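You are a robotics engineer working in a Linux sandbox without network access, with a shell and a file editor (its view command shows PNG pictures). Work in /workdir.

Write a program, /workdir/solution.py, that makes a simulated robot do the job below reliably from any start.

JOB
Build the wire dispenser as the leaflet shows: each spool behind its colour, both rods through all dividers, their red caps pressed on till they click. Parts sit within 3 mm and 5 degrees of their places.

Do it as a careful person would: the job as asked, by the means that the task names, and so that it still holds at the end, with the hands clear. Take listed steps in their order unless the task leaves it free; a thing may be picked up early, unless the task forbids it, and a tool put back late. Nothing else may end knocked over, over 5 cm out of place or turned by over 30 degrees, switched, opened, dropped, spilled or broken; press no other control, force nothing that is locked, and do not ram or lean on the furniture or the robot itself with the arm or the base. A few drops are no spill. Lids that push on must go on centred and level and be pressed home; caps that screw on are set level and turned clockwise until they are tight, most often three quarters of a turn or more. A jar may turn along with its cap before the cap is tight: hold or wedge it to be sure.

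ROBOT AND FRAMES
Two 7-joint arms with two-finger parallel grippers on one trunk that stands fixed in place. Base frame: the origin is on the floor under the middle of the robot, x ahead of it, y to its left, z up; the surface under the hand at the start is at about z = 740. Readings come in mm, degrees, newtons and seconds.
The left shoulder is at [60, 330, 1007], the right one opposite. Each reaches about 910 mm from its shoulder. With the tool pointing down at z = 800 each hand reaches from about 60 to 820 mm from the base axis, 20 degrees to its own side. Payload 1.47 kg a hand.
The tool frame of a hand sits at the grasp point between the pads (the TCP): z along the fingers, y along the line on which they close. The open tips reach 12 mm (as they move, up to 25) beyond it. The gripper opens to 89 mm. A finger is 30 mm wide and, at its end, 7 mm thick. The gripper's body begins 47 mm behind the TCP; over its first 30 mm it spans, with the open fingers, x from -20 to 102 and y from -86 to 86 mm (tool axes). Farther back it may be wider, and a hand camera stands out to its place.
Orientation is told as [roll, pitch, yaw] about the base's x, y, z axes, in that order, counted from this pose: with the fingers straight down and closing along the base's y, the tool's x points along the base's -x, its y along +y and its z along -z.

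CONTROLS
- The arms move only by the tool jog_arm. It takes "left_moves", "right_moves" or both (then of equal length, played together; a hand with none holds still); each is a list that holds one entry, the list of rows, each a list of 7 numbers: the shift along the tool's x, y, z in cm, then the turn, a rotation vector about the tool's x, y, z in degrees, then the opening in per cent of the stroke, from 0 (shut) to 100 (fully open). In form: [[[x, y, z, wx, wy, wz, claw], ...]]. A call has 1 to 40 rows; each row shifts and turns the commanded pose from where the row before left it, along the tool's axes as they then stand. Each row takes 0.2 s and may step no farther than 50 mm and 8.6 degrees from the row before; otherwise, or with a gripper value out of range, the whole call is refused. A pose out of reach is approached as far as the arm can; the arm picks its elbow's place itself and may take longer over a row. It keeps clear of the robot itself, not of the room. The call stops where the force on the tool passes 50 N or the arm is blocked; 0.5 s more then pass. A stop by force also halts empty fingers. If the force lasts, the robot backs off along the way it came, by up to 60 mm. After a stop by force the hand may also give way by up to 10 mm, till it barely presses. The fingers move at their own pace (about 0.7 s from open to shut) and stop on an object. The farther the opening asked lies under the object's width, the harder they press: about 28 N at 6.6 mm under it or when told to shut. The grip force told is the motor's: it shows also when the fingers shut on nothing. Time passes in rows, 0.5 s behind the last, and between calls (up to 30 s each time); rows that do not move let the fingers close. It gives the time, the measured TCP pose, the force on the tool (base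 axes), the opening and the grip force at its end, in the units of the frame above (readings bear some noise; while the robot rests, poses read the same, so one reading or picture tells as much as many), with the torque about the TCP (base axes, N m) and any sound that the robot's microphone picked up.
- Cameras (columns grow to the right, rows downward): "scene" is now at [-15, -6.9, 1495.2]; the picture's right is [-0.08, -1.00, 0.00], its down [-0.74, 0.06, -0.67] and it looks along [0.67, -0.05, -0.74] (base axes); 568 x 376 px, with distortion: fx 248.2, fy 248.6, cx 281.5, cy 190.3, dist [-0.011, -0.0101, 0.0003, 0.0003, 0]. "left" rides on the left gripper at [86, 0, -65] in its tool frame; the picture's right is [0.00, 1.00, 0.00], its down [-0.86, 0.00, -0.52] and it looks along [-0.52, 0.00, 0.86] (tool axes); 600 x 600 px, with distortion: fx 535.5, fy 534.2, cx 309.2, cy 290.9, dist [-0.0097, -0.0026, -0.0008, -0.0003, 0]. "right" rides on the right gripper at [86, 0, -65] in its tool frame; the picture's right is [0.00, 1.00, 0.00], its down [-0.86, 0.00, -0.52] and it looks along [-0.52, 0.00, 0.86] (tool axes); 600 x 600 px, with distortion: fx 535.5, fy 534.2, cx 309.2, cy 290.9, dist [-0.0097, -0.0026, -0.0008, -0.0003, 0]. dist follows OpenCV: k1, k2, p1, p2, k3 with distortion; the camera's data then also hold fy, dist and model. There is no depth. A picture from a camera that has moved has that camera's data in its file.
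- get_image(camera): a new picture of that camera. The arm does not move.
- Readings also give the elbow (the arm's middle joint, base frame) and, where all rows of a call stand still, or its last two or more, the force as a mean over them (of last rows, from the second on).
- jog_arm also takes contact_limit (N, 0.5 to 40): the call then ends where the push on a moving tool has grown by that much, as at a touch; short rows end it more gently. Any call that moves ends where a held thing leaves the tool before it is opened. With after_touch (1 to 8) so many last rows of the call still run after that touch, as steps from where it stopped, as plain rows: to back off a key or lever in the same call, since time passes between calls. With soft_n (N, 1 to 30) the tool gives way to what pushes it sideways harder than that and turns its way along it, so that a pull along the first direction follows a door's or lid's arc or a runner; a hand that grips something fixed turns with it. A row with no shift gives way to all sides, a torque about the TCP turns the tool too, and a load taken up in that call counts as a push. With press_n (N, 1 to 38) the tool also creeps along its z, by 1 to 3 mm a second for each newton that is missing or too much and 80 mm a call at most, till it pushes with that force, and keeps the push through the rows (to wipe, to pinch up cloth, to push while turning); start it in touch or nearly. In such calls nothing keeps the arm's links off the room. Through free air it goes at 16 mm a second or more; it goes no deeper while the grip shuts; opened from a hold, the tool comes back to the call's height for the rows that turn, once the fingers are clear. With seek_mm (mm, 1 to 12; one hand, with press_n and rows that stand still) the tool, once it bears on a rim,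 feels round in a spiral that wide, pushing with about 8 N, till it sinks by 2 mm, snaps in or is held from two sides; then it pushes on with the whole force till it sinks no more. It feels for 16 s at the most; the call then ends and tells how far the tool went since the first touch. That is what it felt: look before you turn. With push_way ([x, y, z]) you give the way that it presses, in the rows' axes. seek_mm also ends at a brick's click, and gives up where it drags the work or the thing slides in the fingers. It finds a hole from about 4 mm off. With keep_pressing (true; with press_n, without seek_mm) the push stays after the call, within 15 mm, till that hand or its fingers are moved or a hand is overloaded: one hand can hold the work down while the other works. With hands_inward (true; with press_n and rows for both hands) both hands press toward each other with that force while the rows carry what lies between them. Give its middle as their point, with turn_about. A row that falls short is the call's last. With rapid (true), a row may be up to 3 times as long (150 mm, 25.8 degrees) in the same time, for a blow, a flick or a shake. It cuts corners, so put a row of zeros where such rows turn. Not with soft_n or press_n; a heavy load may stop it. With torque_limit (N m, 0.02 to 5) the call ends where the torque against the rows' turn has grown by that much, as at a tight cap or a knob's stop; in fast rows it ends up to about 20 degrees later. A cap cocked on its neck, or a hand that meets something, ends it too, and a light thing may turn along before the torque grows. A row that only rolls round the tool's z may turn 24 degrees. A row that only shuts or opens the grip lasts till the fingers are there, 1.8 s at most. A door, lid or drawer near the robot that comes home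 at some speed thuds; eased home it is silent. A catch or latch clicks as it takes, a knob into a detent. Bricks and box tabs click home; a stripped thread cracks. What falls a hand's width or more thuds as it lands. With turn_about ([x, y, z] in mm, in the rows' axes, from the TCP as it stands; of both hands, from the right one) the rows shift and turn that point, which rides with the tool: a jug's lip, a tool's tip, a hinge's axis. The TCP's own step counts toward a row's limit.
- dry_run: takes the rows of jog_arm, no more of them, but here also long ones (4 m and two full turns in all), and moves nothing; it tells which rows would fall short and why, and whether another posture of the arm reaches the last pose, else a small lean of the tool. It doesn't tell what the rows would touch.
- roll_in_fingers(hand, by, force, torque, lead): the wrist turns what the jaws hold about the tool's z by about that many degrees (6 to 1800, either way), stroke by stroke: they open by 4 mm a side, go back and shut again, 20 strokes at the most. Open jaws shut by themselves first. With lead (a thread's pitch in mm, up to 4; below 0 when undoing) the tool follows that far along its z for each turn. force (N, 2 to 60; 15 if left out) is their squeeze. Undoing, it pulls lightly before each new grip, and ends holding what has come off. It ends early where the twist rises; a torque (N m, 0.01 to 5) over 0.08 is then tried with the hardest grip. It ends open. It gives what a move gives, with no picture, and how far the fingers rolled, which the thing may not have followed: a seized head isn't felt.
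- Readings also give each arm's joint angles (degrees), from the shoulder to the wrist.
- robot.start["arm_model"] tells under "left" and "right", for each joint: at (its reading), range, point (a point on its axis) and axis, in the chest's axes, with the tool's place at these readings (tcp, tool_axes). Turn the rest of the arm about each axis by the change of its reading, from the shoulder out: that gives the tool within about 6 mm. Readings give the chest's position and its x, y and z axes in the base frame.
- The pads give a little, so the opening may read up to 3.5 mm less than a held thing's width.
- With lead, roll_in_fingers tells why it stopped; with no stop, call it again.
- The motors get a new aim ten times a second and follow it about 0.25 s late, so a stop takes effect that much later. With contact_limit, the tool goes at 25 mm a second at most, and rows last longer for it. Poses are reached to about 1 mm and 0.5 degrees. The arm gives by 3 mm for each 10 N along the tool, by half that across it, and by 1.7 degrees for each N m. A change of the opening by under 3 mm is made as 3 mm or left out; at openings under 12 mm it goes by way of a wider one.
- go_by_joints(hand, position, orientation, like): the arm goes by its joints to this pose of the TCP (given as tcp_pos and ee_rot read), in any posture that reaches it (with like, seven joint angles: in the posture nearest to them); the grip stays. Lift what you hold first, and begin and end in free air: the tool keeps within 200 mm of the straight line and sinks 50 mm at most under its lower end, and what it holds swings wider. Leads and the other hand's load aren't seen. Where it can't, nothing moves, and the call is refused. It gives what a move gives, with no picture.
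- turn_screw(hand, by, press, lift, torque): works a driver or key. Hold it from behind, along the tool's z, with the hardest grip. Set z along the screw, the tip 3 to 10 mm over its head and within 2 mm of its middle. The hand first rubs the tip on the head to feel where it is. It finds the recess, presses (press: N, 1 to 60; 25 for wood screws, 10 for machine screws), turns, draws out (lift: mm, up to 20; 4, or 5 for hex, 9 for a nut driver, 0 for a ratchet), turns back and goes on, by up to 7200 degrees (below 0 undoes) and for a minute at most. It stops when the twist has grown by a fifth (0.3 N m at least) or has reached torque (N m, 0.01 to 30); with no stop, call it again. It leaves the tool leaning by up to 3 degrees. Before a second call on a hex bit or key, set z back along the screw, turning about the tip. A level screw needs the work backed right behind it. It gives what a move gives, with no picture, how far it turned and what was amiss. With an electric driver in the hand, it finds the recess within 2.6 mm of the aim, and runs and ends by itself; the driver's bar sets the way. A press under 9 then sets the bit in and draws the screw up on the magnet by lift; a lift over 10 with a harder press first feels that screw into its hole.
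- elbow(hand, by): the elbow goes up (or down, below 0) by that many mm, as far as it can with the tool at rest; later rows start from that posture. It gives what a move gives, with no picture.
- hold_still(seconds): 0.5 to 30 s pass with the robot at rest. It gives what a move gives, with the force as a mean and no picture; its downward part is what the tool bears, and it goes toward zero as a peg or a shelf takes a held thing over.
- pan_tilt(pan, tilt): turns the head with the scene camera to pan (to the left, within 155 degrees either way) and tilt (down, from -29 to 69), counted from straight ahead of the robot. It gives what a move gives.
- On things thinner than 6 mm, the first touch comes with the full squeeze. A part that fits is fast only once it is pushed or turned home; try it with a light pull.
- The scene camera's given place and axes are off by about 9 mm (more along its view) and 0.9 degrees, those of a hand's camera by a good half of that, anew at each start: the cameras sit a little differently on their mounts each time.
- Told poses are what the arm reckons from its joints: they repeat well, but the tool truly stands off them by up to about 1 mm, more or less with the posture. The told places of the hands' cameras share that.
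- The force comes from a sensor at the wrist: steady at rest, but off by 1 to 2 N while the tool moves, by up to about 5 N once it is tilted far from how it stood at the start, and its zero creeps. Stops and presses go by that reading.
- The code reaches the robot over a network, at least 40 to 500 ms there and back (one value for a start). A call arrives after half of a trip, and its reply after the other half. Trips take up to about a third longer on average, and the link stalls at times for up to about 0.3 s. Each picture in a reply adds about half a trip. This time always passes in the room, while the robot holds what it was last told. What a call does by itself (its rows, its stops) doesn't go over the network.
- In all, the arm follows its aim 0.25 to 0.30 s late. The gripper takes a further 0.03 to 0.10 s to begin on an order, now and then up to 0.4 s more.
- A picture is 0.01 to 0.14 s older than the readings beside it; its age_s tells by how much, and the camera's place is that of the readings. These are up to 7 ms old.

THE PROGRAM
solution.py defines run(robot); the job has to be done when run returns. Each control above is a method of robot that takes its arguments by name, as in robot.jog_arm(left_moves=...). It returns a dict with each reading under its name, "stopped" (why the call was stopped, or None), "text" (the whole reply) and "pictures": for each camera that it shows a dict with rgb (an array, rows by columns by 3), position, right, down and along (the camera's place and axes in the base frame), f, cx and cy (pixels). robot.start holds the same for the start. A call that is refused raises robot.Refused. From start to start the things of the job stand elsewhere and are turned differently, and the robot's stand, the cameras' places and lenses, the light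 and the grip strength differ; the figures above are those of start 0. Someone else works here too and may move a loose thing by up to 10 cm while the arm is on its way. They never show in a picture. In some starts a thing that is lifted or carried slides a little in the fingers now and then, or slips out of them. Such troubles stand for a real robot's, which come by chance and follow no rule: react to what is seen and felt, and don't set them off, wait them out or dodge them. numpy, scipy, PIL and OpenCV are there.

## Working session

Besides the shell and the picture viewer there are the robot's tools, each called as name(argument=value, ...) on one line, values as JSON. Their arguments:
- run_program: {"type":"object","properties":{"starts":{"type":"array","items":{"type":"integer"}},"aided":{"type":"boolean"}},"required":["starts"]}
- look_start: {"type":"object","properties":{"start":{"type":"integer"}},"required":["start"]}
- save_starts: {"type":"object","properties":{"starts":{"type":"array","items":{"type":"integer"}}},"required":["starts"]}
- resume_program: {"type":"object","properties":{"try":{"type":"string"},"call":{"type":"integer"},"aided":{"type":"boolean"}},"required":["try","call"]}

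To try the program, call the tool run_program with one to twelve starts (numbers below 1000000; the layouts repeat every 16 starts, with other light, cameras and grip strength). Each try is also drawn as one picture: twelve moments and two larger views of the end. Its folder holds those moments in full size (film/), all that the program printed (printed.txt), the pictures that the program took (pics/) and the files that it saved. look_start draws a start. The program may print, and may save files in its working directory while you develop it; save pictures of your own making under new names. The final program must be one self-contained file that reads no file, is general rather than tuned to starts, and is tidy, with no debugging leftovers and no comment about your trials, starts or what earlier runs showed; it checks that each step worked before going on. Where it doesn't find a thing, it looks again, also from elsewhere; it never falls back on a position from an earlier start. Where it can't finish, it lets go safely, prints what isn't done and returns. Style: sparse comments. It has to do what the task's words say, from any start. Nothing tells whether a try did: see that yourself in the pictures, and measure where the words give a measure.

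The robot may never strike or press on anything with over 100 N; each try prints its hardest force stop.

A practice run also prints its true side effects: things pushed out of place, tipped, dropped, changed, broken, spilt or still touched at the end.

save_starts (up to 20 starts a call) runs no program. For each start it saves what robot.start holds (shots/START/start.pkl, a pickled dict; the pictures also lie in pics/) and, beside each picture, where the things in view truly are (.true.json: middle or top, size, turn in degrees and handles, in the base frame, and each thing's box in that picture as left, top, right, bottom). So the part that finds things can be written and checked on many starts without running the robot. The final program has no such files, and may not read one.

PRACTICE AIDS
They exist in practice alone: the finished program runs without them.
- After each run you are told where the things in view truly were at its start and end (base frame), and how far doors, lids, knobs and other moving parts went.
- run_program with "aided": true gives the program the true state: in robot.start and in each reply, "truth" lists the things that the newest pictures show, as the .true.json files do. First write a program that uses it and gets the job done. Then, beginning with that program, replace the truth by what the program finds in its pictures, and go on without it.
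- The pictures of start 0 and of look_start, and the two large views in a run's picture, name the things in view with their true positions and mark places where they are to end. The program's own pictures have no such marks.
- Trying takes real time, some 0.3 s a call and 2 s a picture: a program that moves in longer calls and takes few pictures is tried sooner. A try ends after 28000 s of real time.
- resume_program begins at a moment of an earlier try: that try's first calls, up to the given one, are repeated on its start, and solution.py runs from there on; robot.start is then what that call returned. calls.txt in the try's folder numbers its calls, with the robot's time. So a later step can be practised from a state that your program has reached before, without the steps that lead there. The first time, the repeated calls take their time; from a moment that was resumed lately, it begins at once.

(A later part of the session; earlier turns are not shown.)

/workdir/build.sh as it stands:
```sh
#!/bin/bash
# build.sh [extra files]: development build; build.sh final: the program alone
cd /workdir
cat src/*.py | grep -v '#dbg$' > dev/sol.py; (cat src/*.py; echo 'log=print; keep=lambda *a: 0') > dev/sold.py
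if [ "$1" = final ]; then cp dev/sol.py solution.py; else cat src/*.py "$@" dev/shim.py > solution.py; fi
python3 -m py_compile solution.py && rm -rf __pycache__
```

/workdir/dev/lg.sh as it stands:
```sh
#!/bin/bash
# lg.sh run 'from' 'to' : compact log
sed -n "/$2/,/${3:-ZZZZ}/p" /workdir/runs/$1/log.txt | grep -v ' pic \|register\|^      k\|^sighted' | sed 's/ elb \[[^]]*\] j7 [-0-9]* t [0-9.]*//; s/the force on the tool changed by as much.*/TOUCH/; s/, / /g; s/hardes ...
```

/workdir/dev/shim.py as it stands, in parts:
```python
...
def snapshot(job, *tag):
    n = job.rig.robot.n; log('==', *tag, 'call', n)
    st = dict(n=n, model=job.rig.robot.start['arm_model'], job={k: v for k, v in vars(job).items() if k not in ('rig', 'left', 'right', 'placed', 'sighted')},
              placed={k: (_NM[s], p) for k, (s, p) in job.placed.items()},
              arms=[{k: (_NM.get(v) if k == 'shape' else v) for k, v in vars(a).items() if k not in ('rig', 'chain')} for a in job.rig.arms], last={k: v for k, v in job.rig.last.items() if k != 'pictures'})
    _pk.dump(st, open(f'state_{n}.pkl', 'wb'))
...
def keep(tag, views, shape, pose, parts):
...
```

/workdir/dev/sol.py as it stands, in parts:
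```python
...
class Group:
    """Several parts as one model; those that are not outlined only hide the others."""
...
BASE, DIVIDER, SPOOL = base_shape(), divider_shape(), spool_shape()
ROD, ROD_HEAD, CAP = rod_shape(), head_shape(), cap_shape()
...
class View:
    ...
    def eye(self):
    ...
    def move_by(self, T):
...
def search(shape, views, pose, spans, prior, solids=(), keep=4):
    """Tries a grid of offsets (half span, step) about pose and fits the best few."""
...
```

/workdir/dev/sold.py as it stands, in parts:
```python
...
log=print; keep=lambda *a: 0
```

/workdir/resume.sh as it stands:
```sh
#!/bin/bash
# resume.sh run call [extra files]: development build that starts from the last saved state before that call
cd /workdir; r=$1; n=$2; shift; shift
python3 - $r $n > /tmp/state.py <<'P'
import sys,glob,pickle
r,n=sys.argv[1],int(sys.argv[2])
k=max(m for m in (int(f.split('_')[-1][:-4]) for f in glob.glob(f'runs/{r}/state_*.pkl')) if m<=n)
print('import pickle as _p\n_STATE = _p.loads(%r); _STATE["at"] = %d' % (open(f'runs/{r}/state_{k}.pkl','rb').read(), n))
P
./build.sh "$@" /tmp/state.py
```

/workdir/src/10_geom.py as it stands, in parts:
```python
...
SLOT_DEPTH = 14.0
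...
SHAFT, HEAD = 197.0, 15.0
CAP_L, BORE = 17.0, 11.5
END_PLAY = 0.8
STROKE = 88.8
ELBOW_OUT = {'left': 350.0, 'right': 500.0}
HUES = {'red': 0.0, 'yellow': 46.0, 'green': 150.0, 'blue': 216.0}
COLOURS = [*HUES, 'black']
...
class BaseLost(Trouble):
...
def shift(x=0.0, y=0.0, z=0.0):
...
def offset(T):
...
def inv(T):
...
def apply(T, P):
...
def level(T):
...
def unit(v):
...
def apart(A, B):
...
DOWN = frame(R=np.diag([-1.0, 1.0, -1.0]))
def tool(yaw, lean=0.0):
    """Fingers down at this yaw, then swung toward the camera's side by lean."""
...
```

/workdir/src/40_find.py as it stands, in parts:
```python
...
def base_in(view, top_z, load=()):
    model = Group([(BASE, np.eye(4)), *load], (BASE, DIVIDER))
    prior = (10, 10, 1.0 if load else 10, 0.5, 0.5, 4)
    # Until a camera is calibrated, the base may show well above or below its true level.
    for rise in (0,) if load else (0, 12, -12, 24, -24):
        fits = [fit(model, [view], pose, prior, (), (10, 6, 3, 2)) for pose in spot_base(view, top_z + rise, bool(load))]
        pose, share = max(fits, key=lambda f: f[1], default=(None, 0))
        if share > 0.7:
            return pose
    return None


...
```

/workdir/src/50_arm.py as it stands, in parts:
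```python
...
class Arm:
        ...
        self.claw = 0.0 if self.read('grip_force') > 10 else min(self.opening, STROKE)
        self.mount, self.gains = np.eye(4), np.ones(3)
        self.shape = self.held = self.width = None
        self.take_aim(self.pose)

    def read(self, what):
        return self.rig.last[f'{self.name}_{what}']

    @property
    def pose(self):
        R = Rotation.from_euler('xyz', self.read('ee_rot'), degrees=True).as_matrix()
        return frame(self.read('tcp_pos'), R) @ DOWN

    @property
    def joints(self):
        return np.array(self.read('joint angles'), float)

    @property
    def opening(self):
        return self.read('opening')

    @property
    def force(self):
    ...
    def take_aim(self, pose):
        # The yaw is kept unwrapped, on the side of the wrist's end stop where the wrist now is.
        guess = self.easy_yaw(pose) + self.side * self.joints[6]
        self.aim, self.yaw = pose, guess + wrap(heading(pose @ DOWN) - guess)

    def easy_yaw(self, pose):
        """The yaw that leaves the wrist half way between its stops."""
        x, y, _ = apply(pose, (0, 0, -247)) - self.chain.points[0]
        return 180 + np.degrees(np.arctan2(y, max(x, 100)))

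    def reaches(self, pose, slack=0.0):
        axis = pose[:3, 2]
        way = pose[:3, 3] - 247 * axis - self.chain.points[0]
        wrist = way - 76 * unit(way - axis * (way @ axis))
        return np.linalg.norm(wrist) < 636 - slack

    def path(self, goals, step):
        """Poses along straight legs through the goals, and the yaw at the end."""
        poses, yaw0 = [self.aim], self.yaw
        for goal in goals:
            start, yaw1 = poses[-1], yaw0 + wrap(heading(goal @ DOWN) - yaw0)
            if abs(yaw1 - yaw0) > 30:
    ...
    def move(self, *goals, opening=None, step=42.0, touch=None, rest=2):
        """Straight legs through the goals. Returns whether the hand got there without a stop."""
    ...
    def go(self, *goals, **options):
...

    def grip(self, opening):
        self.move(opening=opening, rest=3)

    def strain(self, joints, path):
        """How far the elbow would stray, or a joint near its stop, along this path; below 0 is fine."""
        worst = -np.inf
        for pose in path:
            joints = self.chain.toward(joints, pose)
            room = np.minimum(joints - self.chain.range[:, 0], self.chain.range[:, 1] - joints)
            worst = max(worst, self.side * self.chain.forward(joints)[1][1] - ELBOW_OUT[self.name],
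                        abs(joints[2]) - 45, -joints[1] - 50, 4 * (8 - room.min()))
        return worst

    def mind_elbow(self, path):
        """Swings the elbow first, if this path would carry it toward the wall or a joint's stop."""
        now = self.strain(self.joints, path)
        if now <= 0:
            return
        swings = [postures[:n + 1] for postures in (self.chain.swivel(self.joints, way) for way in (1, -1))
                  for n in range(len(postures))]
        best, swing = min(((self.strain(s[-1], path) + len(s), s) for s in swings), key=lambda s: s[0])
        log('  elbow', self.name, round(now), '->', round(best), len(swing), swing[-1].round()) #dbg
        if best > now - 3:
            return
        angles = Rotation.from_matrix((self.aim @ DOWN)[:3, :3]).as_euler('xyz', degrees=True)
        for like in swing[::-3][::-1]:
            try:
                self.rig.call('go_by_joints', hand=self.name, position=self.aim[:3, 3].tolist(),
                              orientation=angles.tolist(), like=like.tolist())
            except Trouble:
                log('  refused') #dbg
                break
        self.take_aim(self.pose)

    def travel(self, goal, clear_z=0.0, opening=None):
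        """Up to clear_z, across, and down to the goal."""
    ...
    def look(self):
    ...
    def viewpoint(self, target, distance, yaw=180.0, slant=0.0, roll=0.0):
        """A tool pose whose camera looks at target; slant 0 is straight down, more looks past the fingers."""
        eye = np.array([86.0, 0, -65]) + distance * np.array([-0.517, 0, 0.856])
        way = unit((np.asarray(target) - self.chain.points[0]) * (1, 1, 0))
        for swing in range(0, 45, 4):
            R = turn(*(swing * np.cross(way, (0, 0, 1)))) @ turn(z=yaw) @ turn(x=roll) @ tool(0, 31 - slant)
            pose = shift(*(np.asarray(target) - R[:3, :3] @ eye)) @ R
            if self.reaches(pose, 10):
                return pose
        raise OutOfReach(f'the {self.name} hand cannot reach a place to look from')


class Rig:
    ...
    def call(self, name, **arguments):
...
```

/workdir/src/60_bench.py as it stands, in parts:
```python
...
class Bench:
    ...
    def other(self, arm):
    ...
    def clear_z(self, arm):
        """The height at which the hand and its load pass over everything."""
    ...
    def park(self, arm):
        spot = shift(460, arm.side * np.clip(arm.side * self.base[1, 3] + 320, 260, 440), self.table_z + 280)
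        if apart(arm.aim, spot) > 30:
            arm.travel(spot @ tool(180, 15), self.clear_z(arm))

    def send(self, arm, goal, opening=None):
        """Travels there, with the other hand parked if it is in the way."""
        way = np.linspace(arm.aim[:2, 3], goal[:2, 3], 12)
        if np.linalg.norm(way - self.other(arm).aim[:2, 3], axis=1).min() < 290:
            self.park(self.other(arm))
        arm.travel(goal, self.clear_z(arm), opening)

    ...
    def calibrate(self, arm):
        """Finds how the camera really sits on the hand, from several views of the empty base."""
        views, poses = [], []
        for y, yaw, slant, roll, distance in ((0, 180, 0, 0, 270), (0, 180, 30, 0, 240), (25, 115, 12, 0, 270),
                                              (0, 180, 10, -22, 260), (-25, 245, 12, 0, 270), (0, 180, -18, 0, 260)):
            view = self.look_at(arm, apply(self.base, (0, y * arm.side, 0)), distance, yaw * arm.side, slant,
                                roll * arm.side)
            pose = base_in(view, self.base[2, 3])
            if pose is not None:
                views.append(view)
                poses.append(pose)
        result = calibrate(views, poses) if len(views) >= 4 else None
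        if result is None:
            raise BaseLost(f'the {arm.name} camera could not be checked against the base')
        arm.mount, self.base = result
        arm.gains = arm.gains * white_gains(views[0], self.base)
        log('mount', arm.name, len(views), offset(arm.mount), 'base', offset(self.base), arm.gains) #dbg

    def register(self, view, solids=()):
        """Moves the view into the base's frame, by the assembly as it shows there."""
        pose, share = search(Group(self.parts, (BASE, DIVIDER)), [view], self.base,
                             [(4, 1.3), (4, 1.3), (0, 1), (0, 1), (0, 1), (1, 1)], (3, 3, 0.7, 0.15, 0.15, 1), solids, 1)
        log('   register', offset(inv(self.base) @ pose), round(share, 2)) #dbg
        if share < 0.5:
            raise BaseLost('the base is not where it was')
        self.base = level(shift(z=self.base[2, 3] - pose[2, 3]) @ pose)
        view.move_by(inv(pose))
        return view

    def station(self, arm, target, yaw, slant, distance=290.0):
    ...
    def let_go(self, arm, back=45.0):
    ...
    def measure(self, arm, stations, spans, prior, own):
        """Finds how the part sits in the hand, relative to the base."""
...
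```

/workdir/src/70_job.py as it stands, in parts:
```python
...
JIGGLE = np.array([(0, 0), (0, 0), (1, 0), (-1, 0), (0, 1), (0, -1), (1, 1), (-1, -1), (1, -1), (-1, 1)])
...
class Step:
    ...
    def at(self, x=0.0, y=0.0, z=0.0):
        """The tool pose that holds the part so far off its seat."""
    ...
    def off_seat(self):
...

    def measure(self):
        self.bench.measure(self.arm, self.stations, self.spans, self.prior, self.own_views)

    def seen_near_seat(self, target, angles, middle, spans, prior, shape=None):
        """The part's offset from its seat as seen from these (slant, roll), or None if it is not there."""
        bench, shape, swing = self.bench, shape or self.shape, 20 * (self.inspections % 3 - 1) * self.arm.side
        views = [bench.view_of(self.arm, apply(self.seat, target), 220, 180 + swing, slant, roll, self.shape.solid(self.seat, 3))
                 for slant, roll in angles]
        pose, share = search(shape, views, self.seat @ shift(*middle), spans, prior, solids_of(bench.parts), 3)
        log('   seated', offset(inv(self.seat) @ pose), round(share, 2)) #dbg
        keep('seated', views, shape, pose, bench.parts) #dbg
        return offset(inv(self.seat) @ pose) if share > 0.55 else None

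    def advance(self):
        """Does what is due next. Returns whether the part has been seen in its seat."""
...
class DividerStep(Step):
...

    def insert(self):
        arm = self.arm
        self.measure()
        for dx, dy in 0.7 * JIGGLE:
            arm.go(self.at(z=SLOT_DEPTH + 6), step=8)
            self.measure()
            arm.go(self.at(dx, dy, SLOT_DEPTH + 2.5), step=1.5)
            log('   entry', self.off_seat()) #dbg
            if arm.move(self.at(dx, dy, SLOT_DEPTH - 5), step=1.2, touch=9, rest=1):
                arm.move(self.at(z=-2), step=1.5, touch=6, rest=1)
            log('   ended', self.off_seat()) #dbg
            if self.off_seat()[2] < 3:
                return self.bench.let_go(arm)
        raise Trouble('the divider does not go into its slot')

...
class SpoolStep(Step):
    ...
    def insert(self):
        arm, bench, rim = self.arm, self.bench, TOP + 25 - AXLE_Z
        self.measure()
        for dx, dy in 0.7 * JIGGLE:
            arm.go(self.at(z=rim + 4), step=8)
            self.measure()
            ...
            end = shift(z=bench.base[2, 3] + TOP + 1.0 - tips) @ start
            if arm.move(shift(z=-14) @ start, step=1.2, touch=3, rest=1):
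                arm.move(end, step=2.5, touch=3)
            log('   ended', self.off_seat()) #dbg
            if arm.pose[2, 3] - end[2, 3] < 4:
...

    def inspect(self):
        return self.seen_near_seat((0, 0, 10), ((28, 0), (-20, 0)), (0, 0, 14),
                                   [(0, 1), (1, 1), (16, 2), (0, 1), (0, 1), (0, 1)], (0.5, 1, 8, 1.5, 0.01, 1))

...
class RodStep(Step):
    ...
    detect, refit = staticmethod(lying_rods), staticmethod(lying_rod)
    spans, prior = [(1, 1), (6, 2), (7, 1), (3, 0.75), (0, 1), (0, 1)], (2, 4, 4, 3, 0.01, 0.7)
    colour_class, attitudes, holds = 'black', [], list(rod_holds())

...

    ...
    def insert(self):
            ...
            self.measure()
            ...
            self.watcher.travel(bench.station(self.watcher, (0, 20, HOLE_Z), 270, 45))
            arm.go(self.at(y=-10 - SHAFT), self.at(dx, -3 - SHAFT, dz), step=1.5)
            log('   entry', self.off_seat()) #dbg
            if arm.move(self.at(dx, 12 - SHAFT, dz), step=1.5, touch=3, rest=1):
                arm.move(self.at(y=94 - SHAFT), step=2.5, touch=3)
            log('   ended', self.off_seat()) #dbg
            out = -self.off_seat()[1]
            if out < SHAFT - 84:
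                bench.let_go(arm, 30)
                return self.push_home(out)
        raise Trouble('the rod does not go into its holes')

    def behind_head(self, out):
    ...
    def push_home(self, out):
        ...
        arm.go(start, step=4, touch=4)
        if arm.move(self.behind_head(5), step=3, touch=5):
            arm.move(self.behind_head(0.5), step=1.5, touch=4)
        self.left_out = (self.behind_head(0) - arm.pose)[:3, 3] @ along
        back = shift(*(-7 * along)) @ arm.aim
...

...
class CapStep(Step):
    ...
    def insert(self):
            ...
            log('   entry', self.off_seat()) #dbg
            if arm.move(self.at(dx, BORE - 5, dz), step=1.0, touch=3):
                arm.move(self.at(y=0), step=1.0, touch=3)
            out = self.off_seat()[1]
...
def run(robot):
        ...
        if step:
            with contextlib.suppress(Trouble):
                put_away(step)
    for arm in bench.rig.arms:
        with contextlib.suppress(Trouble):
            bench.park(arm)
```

```bash
cd /workdir && cp -r src src_bak_016 && python3 - <<'E'
import re
def sub(f,a,b,n=1):
    s=open(f).read(); assert s.count(a)>=1,(f,a); assert n!=1 or s.count(a)==1,(f,a,s.count(a)); open(f,'w').write(s.replace(a,b))
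A='src/50_arm.py'; B='src/60_bench.py'; J='src/70_job.py'; F='src/40_find.py'; R='src/65_rescue.py'
sub(A,"""        guess = self.easy_yaw(pose) + self.side * self.joints[6]
""","""        twist, bend, roll = self.joints[4:]
        guess = self.easy_yaw(pose) + self.side * (roll + twist * np.cos(np.radians(bend)))
""")
sub(A,"""    def reaches(self, pose, slack=0.0):
        axis = pose[:3, 2]
        way = pose[:3, 3] - 247 * axis - self.chain.points[0]
        wrist = way - 76 * unit(way - axis * (way @ axis))
        return np.linalg.norm(wrist) < 636 - slack
""","""    def reaches(self, pose, slack=0.0):
        \"\"\"Whether the arm gets there with its wrist bent down; a straight wrist may flip over.\"\"\"
        axis = pose[:3, 2]
        way = pose[:3, 3] - HAND_L * axis - self.chain.points[0]
        wrist = way - WRIST_L * unit(way - axis * (way @ axis))
        span = np.linalg.norm(wrist)
        if not 150 < span < 636 - slack:
            return False
        dip = 0.23 - np.arcsin(wrist[2] / span) + np.arccos((span ** 2 + FOREARM_L ** 2 - UPPER_ARM_L ** 2) / (2 * span * FOREARM_L))
        return -np.sin(dip) * (axis @ unit(wrist * (1, 1, 0))) - np.cos(dip) * axis[2] > 0.15 + slack / 80
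""")
sub(A,"apply(pose, (0, 0, -247))","apply(pose, (0, 0, -HAND_L))")
sub('src/10_geom.py',"STROKE = 88.8\n","STROKE = 88.8\nUPPER_ARM_L, FOREARM_L, WRIST_L, HAND_L = 298.0, 351.0, 76.0, 247.0\n")
sub(A,"abs(joints[2]) - 45, -joints[1] - 50, 4 * (8 - room.min()))","abs(joints[2]) - 45, -joints[1] - 50, abs(joints[4]) - 80, 4 * (8 - min(room.min(), joints[5])))")
sub(A,"        for swing in range(0, 45, 4):\n","        for swing in sorted(range(-44, 45, 4), key=abs):\n")
sub(A,"""        angles = Rotation.from_matrix((self.aim @ DOWN)[:3, :3]).as_euler('xyz', degrees=True)
        for like in swing[::-3][::-1]:
            try:
                self.rig.call('go_by_joints', hand=self.name, position=self.aim[:3, 3].tolist(),
                              orientation=angles.tolist(), like=like.tolist())
            except Trouble:
                log('  refused') #dbg
                break
        self.take_aim(self.pose)
""","""        with contextlib.suppress(Trouble):
            for like in swing[::-3][::-1]:
                self.by_joints(self.aim, like)
        self.take_aim(self.pose)

    def by_joints(self, goal, like):
        angles = Rotation.from_matrix((goal @ DOWN)[:3, :3]).as_euler('xyz', degrees=True)
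        self.rig.call('go_by_joints', hand=self.name, position=goal[:3, 3].tolist(), orientation=angles.tolist(),
                      like=[float(angle) for angle in like])
        self.aim = goal
""")
sub(A,"""    def grip(self, opening):
""","""    def push(self, goal, step, limit):
        \"\"\"Moves on unless a lasting force over limit is met. A stop may be a mere bump, so it is felt through.\"\"\"
        way, free = unit(goal[:3, 3] - self.aim[:3, 3]), self.force
        for _ in range(6):
            if self.move(goal, step=step, touch=limit):
                return True
            for _ in range(5):
                force, left = self.force - free, (goal[:3, 3] - self.aim[:3, 3]) @ way
                log('    feel', force.round(1), round(left, 1)) #dbg
                if -force @ way > limit or left < 0.3:
                    return -force @ way <= limit
                aside = np.clip(0.2 * (force - way * (force @ way)), -0.6, 0.6)
                goal = shift(*aside) @ goal
                self.move(shift(*(min(left, 1.2) * way + aside)) @ self.aim, rest=3)
            if (free - self.force) @ way > limit:
                break
        return False

    def grip(self, opening):
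""")
sub(B,"""        spot = shift(460, arm.side * np.clip(arm.side * self.base[1, 3] + 320, 260, 440), self.table_z + 280)
        if apart(arm.aim, spot) > 30:
            arm.travel(spot @ tool(180, 15), self.clear_z(arm))
""","""        spot = shift(460, arm.side * np.clip(arm.side * self.base[1, 3] + 320, 260, 440), self.table_z + 280) @ tool(180, 15)
        if arm.flipped:
            arm.move(shift(z=max(0, spot[2, 3] - arm.aim[2, 3])) @ arm.aim)
            arm.by_joints(spot, (0, -20, 0, 135, 0, 50, 0))
            arm.take_aim(arm.pose)
        elif apart(arm.aim, spot) > 30:
            arm.travel(spot, self.clear_z(arm))
""")
sub(B,"""        way = np.linspace(arm.aim[:2, 3], goal[:2, 3], 12)
""","""        if arm.flipped:
            self.park(self.other(arm))
            self.park(arm)
        way = np.linspace(arm.aim[:2, 3], goal[:2, 3], 12)
""")
sub(A,"""    @property
    def load(self):
""","""    @property
    def flipped(self):
        return self.joints[5] < 0 or abs(self.joints[4]) > 100

    @property
    def load(self):
""")
sub(B,"(0, 180, -18, 0, 260)","(-10, 265, 42, 0, 280)")
sub(B,"""        pose, share = search(Group(self.parts, (BASE, DIVIDER)), [view], self.base,
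                             [(4, 1.3), (4, 1.3), (0, 1), (0, 1), (0, 1), (1, 1)], (3, 3, 0.7, 0.15, 0.15, 1), solids, 1)
        log('   register', offset(inv(self.base) @ pose), round(share, 2)) #dbg
        if share < 0.5:
            raise BaseLost('the base is not where it was')
        self.base = level(shift(z=self.base[2, 3] - pose[2, 3]) @ pose)
        view.move_by(inv(pose))
        return view
""","""        spans, prior = [(4, 1.3), (4, 1.3), (0, 1), (0, 1), (0, 1), (1, 1)], (3, 3, 0.7, 0.15, 0.15, 1)
        pose, share = search(Group(self.parts, (BASE, DIVIDER)), [view], self.base, spans, prior, solids, 1)
        if share < 0.64:
            # The dividers may lean in their slots.
            plate, plate_share = search(Group(self.parts, (BASE,)), [view], self.base, spans, prior, solids, 1)
            log('   plate', offset(inv(self.base) @ plate), round(share, 2), round(plate_share, 2)) #dbg
            if plate_share > 0.8:
                pose, share = plate, plate_share
        log('   register', offset(inv(self.base) @ pose), round(share, 2)) #dbg
        if share < 0.5:
            raise BaseLost('the base is not where it was')
        self.base = level(shift(z=self.base[2, 3] - pose[2, 3]) @ pose)
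        view.move_by(inv(pose))
        return view
""")
sub(F,"    model = Group([(BASE, np.eye(4)), *load], (BASE, DIVIDER))\n","    model = Group([(BASE, np.eye(4)), *load], (BASE,))\n")
sub(F,"        if share > 0.7:\n            return pose\n","        if share > (0.8 if load else 0.7):\n            return pose\n")
# insertion
sub(J,"""            if arm.move(self.at(dx, dy, SLOT_DEPTH - 5), step=1.2, touch=9, rest=1):
                arm.move(self.at(z=-2), step=1.5, touch=6, rest=1)
""","""            if arm.push(self.at(dx, dy, SLOT_DEPTH - 5), 1.2, 7):
                arm.push(self.at(z=-1), 1.5, 5)
""")
sub(J,"""            if arm.move(shift(z=-14) @ start, step=1.2, touch=3, rest=1):
                arm.move(end, step=2.5, touch=3)
""","""            if arm.push(shift(z=-14) @ start, 1.2, 3):
                arm.move(end, step=2.5, touch=3)
""")
sub(J,"((28, 0), (-20, 0))","((38, 0), (0, 0))")
sub(J,"""            arm.go(self.at(y=-10 - SHAFT), self.at(dx, -3 - SHAFT, dz), step=1.5)
            log('   entry', self.off_seat()) #dbg
            if arm.move(self.at(dx, 12 - SHAFT, dz), step=1.5, touch=3, rest=1):
                arm.move(self.at(y=94 - SHAFT), step=2.5, touch=3)
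""","""            arm.go(self.at(y=-10 - SHAFT), self.at(dx, -3 - SHAFT, dz + 0.7), step=1.5)
            log('   entry', self.off_seat()) #dbg
            if arm.push(self.at(dx, 14 - SHAFT, dz + 0.7), 1.5, 3):
                arm.push(self.at(0, 94 - SHAFT, 0.5), 2.5, 3)
""")
sub(J,"""            if out < SHAFT - 84:
                bench.let_go(arm, 30)
                return self.push_home(out)
""","""            if out < SHAFT - 84:
                bench.let_go(arm, 30)
                return self.push_home(out)
            arm.go(shift(*((SHAFT - out + 6) * -bench.base[:3, 1])) @ arm.aim, step=4, rest=0)
""")
sub(J,"spans, prior = [(1, 1), (6, 2), (7, 1), (3, 0.75), (0, 1), (0, 1)], (2, 4, 4, 3, 0.01, 0.7)","spans, prior = [(1, 1), (0, 1), (7, 1), (3, 0.75), (0, 1), (0, 1)], (2, 0.2, 4, 3, 0.01, 0.7)")
sub(J,"""    def insert(self):
        arm, bench = self.arm, self.bench
        for dx, dz in 1.5 * JIGGLE:
""","""    def measure(self):
        \"\"\"How far the rod sticks out shows best by its head, which lies right under the hand's own camera.\"\"\"
        arm, view = self.arm, self.arm.look()
        pose, share = search(ROD_HEAD, [view], arm.load, [(1, 1), (14, 1), (6, 2), (0, 1), (0, 1), (0, 1)], (1, 4, 3, 1, 0.01, 1), keep=2)
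        log('   head', offset(inv(arm.load) @ pose), round(share, 2)) #dbg
        keep('head', [view], ROD_HEAD, pose, []) #dbg
        if share > 0.55:
            arm.held = arm.held @ shift(y=offset(inv(arm.load) @ pose)[1])
        super().measure()

    def insert(self):
        arm, bench = self.arm, self.bench
        for dx, dz in 1.5 * JIGGLE:
""")
sub(J,"""        if arm.move(self.behind_head(5), step=3, touch=5):
            arm.move(self.behind_head(0.5), step=1.5, touch=4)
""","""        if arm.push(self.behind_head(5), 3, 3.5):
            arm.push(self.behind_head(0.5), 1.5, 3)
""")
sub(J,"""            if arm.move(self.at(dx, BORE - 5, dz), step=1.0, touch=3):
""","""            if arm.push(self.at(dx, BORE - 5, dz), 1.0, 3):
""")
E
./resume.sh 016_start18 447; grep -n "def push" -A22 src/50_arm.py
```

```text
161:    def push(self, goal, step, limit):
162-        """Moves on unless a lasting force over limit is met. A stop may be a mere bump, so it is felt through."""
163-        way, free = unit(goal[:3, 3] - self.aim[:3, 3]), self.force
164-        for _ in range(6):
165-            if self.move(goal, step=step, touch=limit):
166-                return True
167-            for _ in range(5):
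168-                force, left = self.force - free, (goal[:3, 3] - self.aim[:3, 3]) @ way
169-                log('    feel', force.round(1), round(left, 1)) #dbg
170-                if -force @ way > limit or left < 0.3:
171-                    return -force @ way <= limit
172-                aside = np.clip(0.2 * (force - way * (force @ way)), -0.6, 0.6)
173-                goal = shift(*aside) @ goal
174-                self.move(shift(*(min(left, 1.2) * way + aside)) @ self.aim, rest=3)
175-            if (free - self.force) @ way > limit:
176-                break
177-        return False
178-
179-    def grip(self, opening):
180-        self.move(opening=opening, rest=3)
181-
182-    def strain(self, joints, path):
183-        """How far the elbow would stray, or a joint near its stop, along this path; below 0 is fine."""
```

resume_program(try="016_start18", call=447)

```text
start 18: the program crashed; ended at 643 s after 0 calls; force stops 0; side effects: none; picture: runs/018_start18/film.png
truly, at the start (base frame, mm): plywood divider middle [698.0, 323.0, 787.0], turned -90.0 degrees; plywood divider middle [698.0, 286.0, 787.0], turned -90.0 degrees; plywood divider middle [698.0, 249.0, 787.0], turned -90.0 degrees; plywood divider middle [698.0, 212.0, 787.0], turned -90.0 degrees; plywood divider middle [698.0, 175.0, 787.0], turned -90.0 degrees; plywood divider middle [698.0, 138.0, 787.0], turned -90.0 degrees; red spool middle [699.0, -410.0, 771.0], turned -180.0 degrees; yellow spool middle [699.0, -260.0, 771.0], turned -180.0 degrees; green spool middle [699.0, -460.0, 771.0], turned -180.0 degrees; blue spool middle [699.0, -310.0, 771.0], turned -180.0 degrees; black spool middle [699.0, -360.0, 771.0], turned -180.0 degrees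; locking rod middle [497.0, -355.0, 761.0], turned 0.0 degrees; locking rod middle [539.0, -355.0, 761.0], turned -180.0 degrees; rod cap middle [503.0, 200.0, 758.0], turned -173.0 degrees; rod cap middle [547.0, 200.0, 758.0], turned -173.0 degrees; dispenser base middle [588.0, -70.0, 751.0], turned -90.0 degrees
truly, at the end (base frame, mm): plywood divider middle [588.0, -157.0, 789.0], turned -90.0 degrees; plywood divider middle [589.0, -122.0, 789.0], turned -90.0 degrees; plywood divider middle [588.0, -87.0, 789.0], turned -90.0 degrees; plywood divider middle [589.0, -52.0, 789.0], turned -90.0 degrees; plywood divider middle [588.0, -17.0, 789.0], turned -90.0 degrees; plywood divider middle [588.0, 18.0, 789.0], turned -90.0 degrees; red spool middle [589.0, 0.0, 792.0], turned 180.0 degrees; yellow spool middle [589.0, -34.0, 792.0], turned -179.0 degrees; green spool middle [589.0, -70.0, 792.0], turned 179.0 degrees; blue spool middle [589.0, -105.0, 792.0], turned -180.0 degrees; black spool middle [589.0, -140.0, 792.0], turned 179.0 degrees; locking rod middle [497.0, -355.0, 761.0], turned 0.0 degrees; locking rod middle [539.0, -355.0, 761.0], turned -180.0 degrees; rod cap middle [503.0, 200.0, 758.0], turned -173.0 degrees; rod cap middle [547.0, 200.0, 758.0], turned -173.0 degrees; dispenser base middle [588.0, -70.0, 751.0], turned -90.0 degrees
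FAILED AttributeError("Can't get local object 'run.<locals>.<lambda>'")
Traceback (most recent call last):
  File "solution.py", line 2083, in run
    try: _run(_Rec(robot))
         ~~~~^^^^^^^^^^^^^
  File "solution.py", line 2011, in run
    snapshot(bench, step.name) #dbg
    ~~~~~~~~^^^^^^^^^^^^^^^^^^
  File "solution.py", line 2038, in snapshot
    _pk.dump(st, open(f'state_{n}.pkl', 'wb'))
    ~~~~~~~~^^^^^^^^^^^^^^^^^^^^^^^^^^^^^^^^^^
AttributeError: Can't get local object 'run.<locals>.<lambda>'
```

```bash
cd /workdir && sed -i "s/not in ('rig', 'left', 'right', 'placed', 'sighted')/not in ('rig', 'left', 'right', 'placed', 'sighted', 'prepare')/" dev/shim.py && ./resume.sh 016_start18 447
```

```text
(no output)
```

resume_program(try="016_start18", call=447)

```text
start 18: the program ran to its end; ended at 970 s after 191 calls; force stops 0; side effects: none; picture: runs/019_start18/film.png
truly, at the start (base frame, mm): plywood divider middle [698.0, 323.0, 787.0], turned -90.0 degrees; plywood divider middle [698.0, 286.0, 787.0], turned -90.0 degrees; plywood divider middle [698.0, 249.0, 787.0], turned -90.0 degrees; plywood divider middle [698.0, 212.0, 787.0], turned -90.0 degrees; plywood divider middle [698.0, 175.0, 787.0], turned -90.0 degrees; plywood divider middle [698.0, 138.0, 787.0], turned -90.0 degrees; red spool middle [699.0, -410.0, 771.0], turned -180.0 degrees; yellow spool middle [699.0, -260.0, 771.0], turned -180.0 degrees; green spool middle [699.0, -460.0, 771.0], turned -180.0 degrees; blue spool middle [699.0, -310.0, 771.0], turned -180.0 degrees; black spool middle [699.0, -360.0, 771.0], turned -180.0 degrees; locking rod middle [497.0, -355.0, 761.0], turned 0.0 degrees; locking rod middle [539.0, -355.0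, 761.0], turned -180.0 degrees; rod cap middle [503.0, 200.0, 758.0], turned -173.0 degrees; rod cap middle [547.0, 200.0, 758.0], turned -173.0 degrees; dispenser base middle [588.0, -70.0, 751.0], turned -90.0 degrees
truly, at the end (base frame, mm): plywood divider middle [588.0, -157.0, 789.0], turned -90.0 degrees; plywood divider middle [589.0, -122.0, 789.0], turned -90.0 degrees; plywood divider middle [589.0, -87.0, 789.0], turned -90.0 degrees; plywood divider middle [589.0, -52.0, 789.0], turned -90.0 degrees; plywood divider middle [588.0, -17.0, 789.0], turned -90.0 degrees; plywood divider middle [588.0, 18.0, 789.0], turned -90.0 degrees; red spool middle [589.0, 0.0, 792.0], turned 180.0 degrees; yellow spool middle [589.0, -34.0, 792.0], turned -180.0 degrees; green spool middle [589.0, -70.0, 792.0], turned -180.0 degrees; blue spool middle [589.0, -105.0, 792.0], turned -180.0 degrees; black spool middle [589.0, -139.0, 792.0], turned -180.0 degrees; locking rod middle [565.0, -70.0, 818.0], turned 0.0 degrees; locking rod middle [611.0, -71.0, 818.0], turned 180.0 degrees; rod cap middle [565.0, 33.0, 818.0], turned 180.0 degrees; rod cap middle [611.0, 32.0, 818.0], turned 180.0 degrees; dispenser base middle [588.0, -70.0, 751.0], turned -90.0 degrees
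```

```bash
cd /workdir && W=150 dev/lg.sh 019_start18 '== the rear rod' '== the cap of the rear' | head -120; grep plate runs/019_start18/log.txt; ls runs/019_start18 | grep ^k | head -12
```

```text
== the rear rod call 447
  #448 r [509.7 -139.8 1019.5] [-0.1 50.8 179.7] F [0.7 0.8 0.3] op 88.8 0.1 
  #449 r [460.0 -390.2 1019.7] [0.1 14.9 -180.0] F [0.7 0.2 0.3] op 88.8 0.1 
  #450 r [478.4 -360.1 1060.0] [-0.2 31.0 179.9] F [0.8 0.3 0.3] op 88.8 0.2 
  #452 r [485.7 -357.7 962.0] [-12.6 25.6 126.2] F [0.8 0.6 0.8] op 88.8 0.1 
  elbow right 20 -> -25 4 [  3. -23.  -4. 150. -28.  30.  71.]
  #453 r [485.8 -357.5 962.4] [-12.5 25.6 126.3] F [0.3 0.5 0.8] op 88.8 0.0 
  #454 r [486.1 -357.8 962.3] [-12.6 25.6 126.3] F [0.7 0.6 0.2] op 88.8 0.0 
  #455 r [491.4 -355.4 876.6] [-22.7 21.1 81.6] F [0.5 -0.1 0.2] op 88.8 0.0 
  near [ 539.5  -444.63  760.28   -0.22    0.     -0.07] 0.76
  #457 r [539.7 -375.1 823.0] [-0.1 0.4 89.7] F [0.4 0.4 0.5] op 16.8 0.1 
  hover [ 539.2  -443.95  761.4    -0.53    0.     -0.1 ] [0.67 0.66]
  #459 r [538.6 -373.8 818.1] [-0.1 0.4 89.7] F [0.6 0.4 0.3] op 16.8 0.0 
  #460 r [539.1 -373.8 779.5] [-0.1 0.4 89.7] F [0.6 0.5 0.5] op 16.8 0.0 
  #461 r [539.2 -373.9 779.7] [-0.2 0.0 89.8] F [0.9 -0.1 0.5] op 5.7 26.9 
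  #462 r [538.8 -374.1 797.8] [-0.2 -0.1 89.7] F [0.6 0.3 0.0] op 5.7 27.2 
  #463 r [538.8 -373.7 880.6] [-0.1 -0.1 89.7] F [0.5 0.1 0.1] op 5.7 27.2 
  #464 r [610.8 -318.7 880.5] [0.0 -0.1 90.2] F [0.7 0.6 0.0] op 5.7 26.7 
  #465 l [583.6 16.6 982.3] [8.2 -6.9 -139.6] F [-0.5 -0.2 0.4] op 88.8 0.0 
  #466 l [636.7 -87.8 966.1] [11.9 -16.4 -122.8] F [-0.1 -0.3 -0.1] op 88.8 0.2 
  #468 r [610.4 -319.9 836.6] [0.0 -0.1 90.2] F [0.5 0.6 0.3] op 5.7 26.9 
  #469 r [610.8 -305.7 836.1] [-0.5 -0.1 89.7] F [0.8 0.4 0.4] op 5.7 26.7 
   head [-0.09  2.   -0.5  -0.02 -0.    0.02] 0.6
  #472 l [572.0 -109.0 971.9] [2.8 -14.6 -70.0] F [-0.7 -0.3 0.2] op 88.8 0.1 
  elbow left 9 -> -23 4 [ 50.  31. -15.  79.  15.  58. 142.]
  #473 l [572.5 -109.3 972.1] [2.9 -14.6 -70.2] F [-0.4 -0.5 0.6] op 88.8 0.0 
  #474 l [572.4 -109.4 972.1] [2.7 -14.5 -70.1] F [-0.4 -0.4 0.3] op 88.8 0.0 
  #475 l [554.5 -115.2 974.1] [0.0 -14.2 -55.2] F [-0.4 -0.5 0.2] op 88.8 0.0 
   held [ 0.02 -0.05 -1.3   0.28  0.   -0.16] at [  22.7  -303.68   55.02    0.38   -0.3    -0.22] [(0.86) (0.7)]
  #477 l [588.9 56.6 981.0] [-0.3 -14.1 -89.8] F [-0.5 -0.3 0.2] op 88.8 0.1 
  #478 r [610.9 -294.1 837.8] [0.1 0.3 89.7] F [0.2 0.5 -0.1] op 5.7 26.7 
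   entry [  -0.63 -199.92    0.39]
  #479 r [610.9 -277.1 837.6] [-0.4 0.4 90.2] F [0.3 0.3 -0.2] op 5.7 25.8 
  #480 r [611.2 -197.4 837.4] [-0.4 0.3 90.2] F [0.7 0.4 0.4] op 5.7 27.2 
   ended [   0.2  -103.21   -0.01]
  #481 r [611.2 -197.4 837.4] [-0.4 0.3 89.7] F [1.0 0.5 0.3] op 16.8 0.1 
  #482 r [610.7 -197.6 867.9] [-0.4 0.3 89.7] F [0.5 0.4 0.5] op 16.8 0.1 
  #483 r [610.6 -197.6 869.9] [-0.4 0.3 89.7] F [0.7 0.2 0.0] op 16.8 0.1 
  #484 r [611.4 -304.5 856.9] [0.0 0.3 89.8] F [0.6 0.2 0.2] op 0.0 22.9 
  #485 r [611.3 -305.1 834.5] [0.0 -0.2 89.8] F [0.8 0.2 0.6] op 0.0 22.5 
  #486 r [611.9 -196.3 835.1] [0.0 -0.2 89.8] F [0.5 0.4 0.4] op 0.0 22.2 
  #487 r [611.5 -192.3 834.6] [0.0 -0.2 89.8] F [0.5 0.4 0.3] op 0.0 22.5 
  #488 r [611.6 -199.6 879.7] [0.0 -0.2 89.8] F [0.5 0.0 0.5] op 0.0 22.5 
  #489 l [519.0 165.7 1000.7] [0.0 1.8 -138.5] F [-0.6 -0.5 0.2] op 88.8 0.2 
  elbow left 40 -> -20 4 [ -0.   2.  21. 110.  -2.  68.  63.]
  #490 l [519.2 165.7 1001.4] [0.0 1.8 -138.5] F [-0.6 -0.4 0.2] op 88.8 0.1 
  #491 l [519.5 166.2 1001.9] [0.0 1.8 -138.5] F [-0.4 -0.3 0.1] op 88.8 0.0 
  #492 l [459.6 259.3 1019.3] [-0.1 14.9 180.0] F [-0.7 0.0 0.1] op 88.8 0.1 
  #493 r [601.6 -184.0 913.5] [0.2 11.4 138.7] F [0.5 0.7 0.3] op 88.8 0.1 
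  #494 r [593.5 -172.2 942.9] [0.3 20.9 180.0] F [0.9 0.3 0.4] op 88.8 0.0 
   seated [ 0.13 -0.42 -0.21  0.01  0.   -0.  ] 0.94
   bias -0.5090965810827124
== the front rod call 495
  #496 r [515.4 -270.9 908.6] [-12.3 21.3 126.9] F [0.3 0.8 0.4] op 88.8 0.0 
  #497 r [448.5 -355.9 875.2] [-22.6 20.9 81.8] F [0.8 0.4 0.6] op 88.8 0.0 
  near [ 498.68 -445.59  756.6     1.13    0.      0.46] 0.81
  #499 r [498.4 -375.8 820.5] [0.0 -1.1 90.5] F [0.5 0.3 0.5] op 16.5 0.1 
  hover [ 496.69 -444.24  761.16   -0.2     0.01   -0.03] [0.61 0.86]
  #501 r [496.2 -374.1 816.9] [0.1 0.0 90.0] F [0.0 0.3 0.3] op 16.5 0.2 
  #502 r [496.9 -374.4 779.0] [0.1 0.0 90.0] F [0.5 0.4 0.7] op 16.5 0.2 
  #503 r [496.9 -374.4 778.9] [0.1 0.0 90.0] F [0.4 0.6 0.8] op 5.7 26.9 
  #504 r [496.9 -374.5 796.9] [0.1 -0.1 90.0] F [0.4 0.6 0.0] op 5.7 27.0 
  #505 r [496.5 -373.8 879.6] [0.2 -0.1 90.0] F [0.1 0.2 -0.5] op 5.7 26.3 
  #506 r [565.0 -318.7 880.1] [0.1 -0.1 90.0] F [0.4 0.4 0.3] op 5.7 26.9 
  #507 l [558.8 11.0 983.6] [5.3 -6.9 -139.2] F [-0.5 -0.2 0.6] op 88.8 0.0 
  #508 l [600.5 -95.1 968.7] [7.8 -16.2 -122.3] F [-0.9 -0.5 0.0] op 88.8 0.0 
   plate [-0.03 -0.35  0.1   0.01  0.01  0.05] 0.61 0.97
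  #510 r [564.7 -319.4 835.8] [0.1 -0.1 90.0] F [0.6 0.2 -0.3] op 5.7 27.0 
  #511 r [565.4 -304.8 835.5] [0.1 -0.1 90.0] F [0.9 0.6 0.2] op 5.7 26.8 
   head [ 0.38  0.   -0.61 -0.   -0.    0.16] 0.5
  #514 l [528.9 -110.5 973.3] [1.7 -14.7 -69.6] F [-0.7 -0.4 0.5] op 88.8 0.2 
  elbow left 10 -> -16 3 [ 54.  24. -15.  89.  14.  54. 144.]
  #515 l [528.6 -110.9 972.8] [1.7 -14.4 -69.8] F [-0.7 -0.2 0.5] op 88.8 0.0 
  #516 l [508.4 -115.0 973.8] [-0.1 -14.0 -54.9] F [-0.3 -0.2 0.1] op 88.8 0.1 
   plate [ 0.31 -0.1   0.4  -0.01  0.01 -0.  ] 0.59 1.0
   held [-0.18 -0.05 -2.06  0.54  0.   -0.25] at [ -22.95 -304.57   54.11    0.64    0.     -0.16] [(0.91) (0.87)]
  #518 l [589.0 56.6 980.2] [-0.1 -14.0 -90.1] F [-0.6 -0.2 -0.2] op 88.8 0.0 
  #519 r [565.5 -292.5 837.9] [0.2 0.4 90.0] F [0.1 0.7 -0.5] op 5.7 26.7 
   entry [   0.09 -199.94    0.42]
  #520 r [565.5 -275.3 838.1] [0.2 0.4 90.0] F [0.5 0.4 -0.2] op 5.7 26.9 
  #521 r [565.3 -195.5 837.1] [0.2 0.4 90.0] F [0.4 0.2 0.1] op 5.7 26.6 
   ended [  -0.31 -102.94   -0.38]
  #522 r [565.3 -195.4 837.0] [0.2 0.9 90.0] F [0.3 0.9 -0.1] op 16.8 0.0 
  #523 r [565.4 -195.2 867.2] [0.2 0.8 90.0] F [0.3 0.1 0.3] op 16.8 0.0 
  #524 r [565.4 -195.2 869.3] [0.2 0.8 90.0] F [0.3 0.9 0.5] op 16.8 0.2 
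  #525 r [565.2 -304.4 857.1] [0.1 0.3 89.9] F [0.4 0.3 0.2] op 0.0 23.1 
  #526 r [565.0 -304.4 834.8] [0.0 0.3 89.9] F [0.6 0.9 0.6] op 0.0 22.2 
  #527 r [565.6 -195.9 834.5] [0.1 0.3 89.9] F [0.4 0.6 0.1] op 0.0 22.9 
  #528 r [564.9 -192.3 834.8] [0.0 -0.2 89.9] F [0.5 1.0 0.4] op 0.0 22.7 
  #529 r [565.2 -199.4 880.3] [0.0 -0.2 89.9] F [0.2 0.4 0.3] op 0.0 22.9 
  #530 l [519.4 166.3 1001.1] [0.0 1.8 -138.6] F [-0.4 -0.4 -0.1] op 88.8 0.0 
  elbow left 41 -> -20 4 [ -0.   2.  21. 110.  -2.  68.  63.]
  #531 l [519.9 166.2 1001.2] [-0.1 1.8 -138.5] F [-0.3 -0.3 0.2] op 88.8 0.1 
  #532 l [519.9 166.4 1001.3] [-0.1 1.8 -138.4] F [-0.1 0.0 -0.5] op 88.8 0.0 
  #533 l [459.6 259.6 1019.8] [0.2 15.1 179.9] F [-0.6 -0.2 0.0] op 88.8 0.1 
  #534 r [555.2 -185.3 914.0] [0.0 11.2 138.6] F [0.5 0.2 0.1] op 88.8 0.1 
  #535 r [546.6 -172.3 943.4] [0.2 20.9 -180.0] F [0.2 0.5 0.3] op 88.8 0.1 
   seated [-0.34 -0.41  0.12  0.    0.   -0.01] 1.0
   bias -0.690304563652648
== the cap of the rear rod call 536
   plate [-0.03 -0.35  0.1   0.01  0.01  0.05] 0.61 0.97
   plate [ 0.31 -0.1   0.4  -0.01  0.01 -0.  ] 0.59 1.0
k001_approach.jpg
k002_head.jpg
k003_measure.jpg
k004_seated.jpg
k005_approach.jpg
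k006_head.jpg
k007_measure.jpg
k008_seated.jpg
k009_approach.jpg
k010_measure.jpg
k011_measure.jpg
k012_seated.jpg
```

```bash
cd /workdir && python3 dev/km.py 019_start18 1.0 3 2 6 1 5
```

```text
(no output)
```

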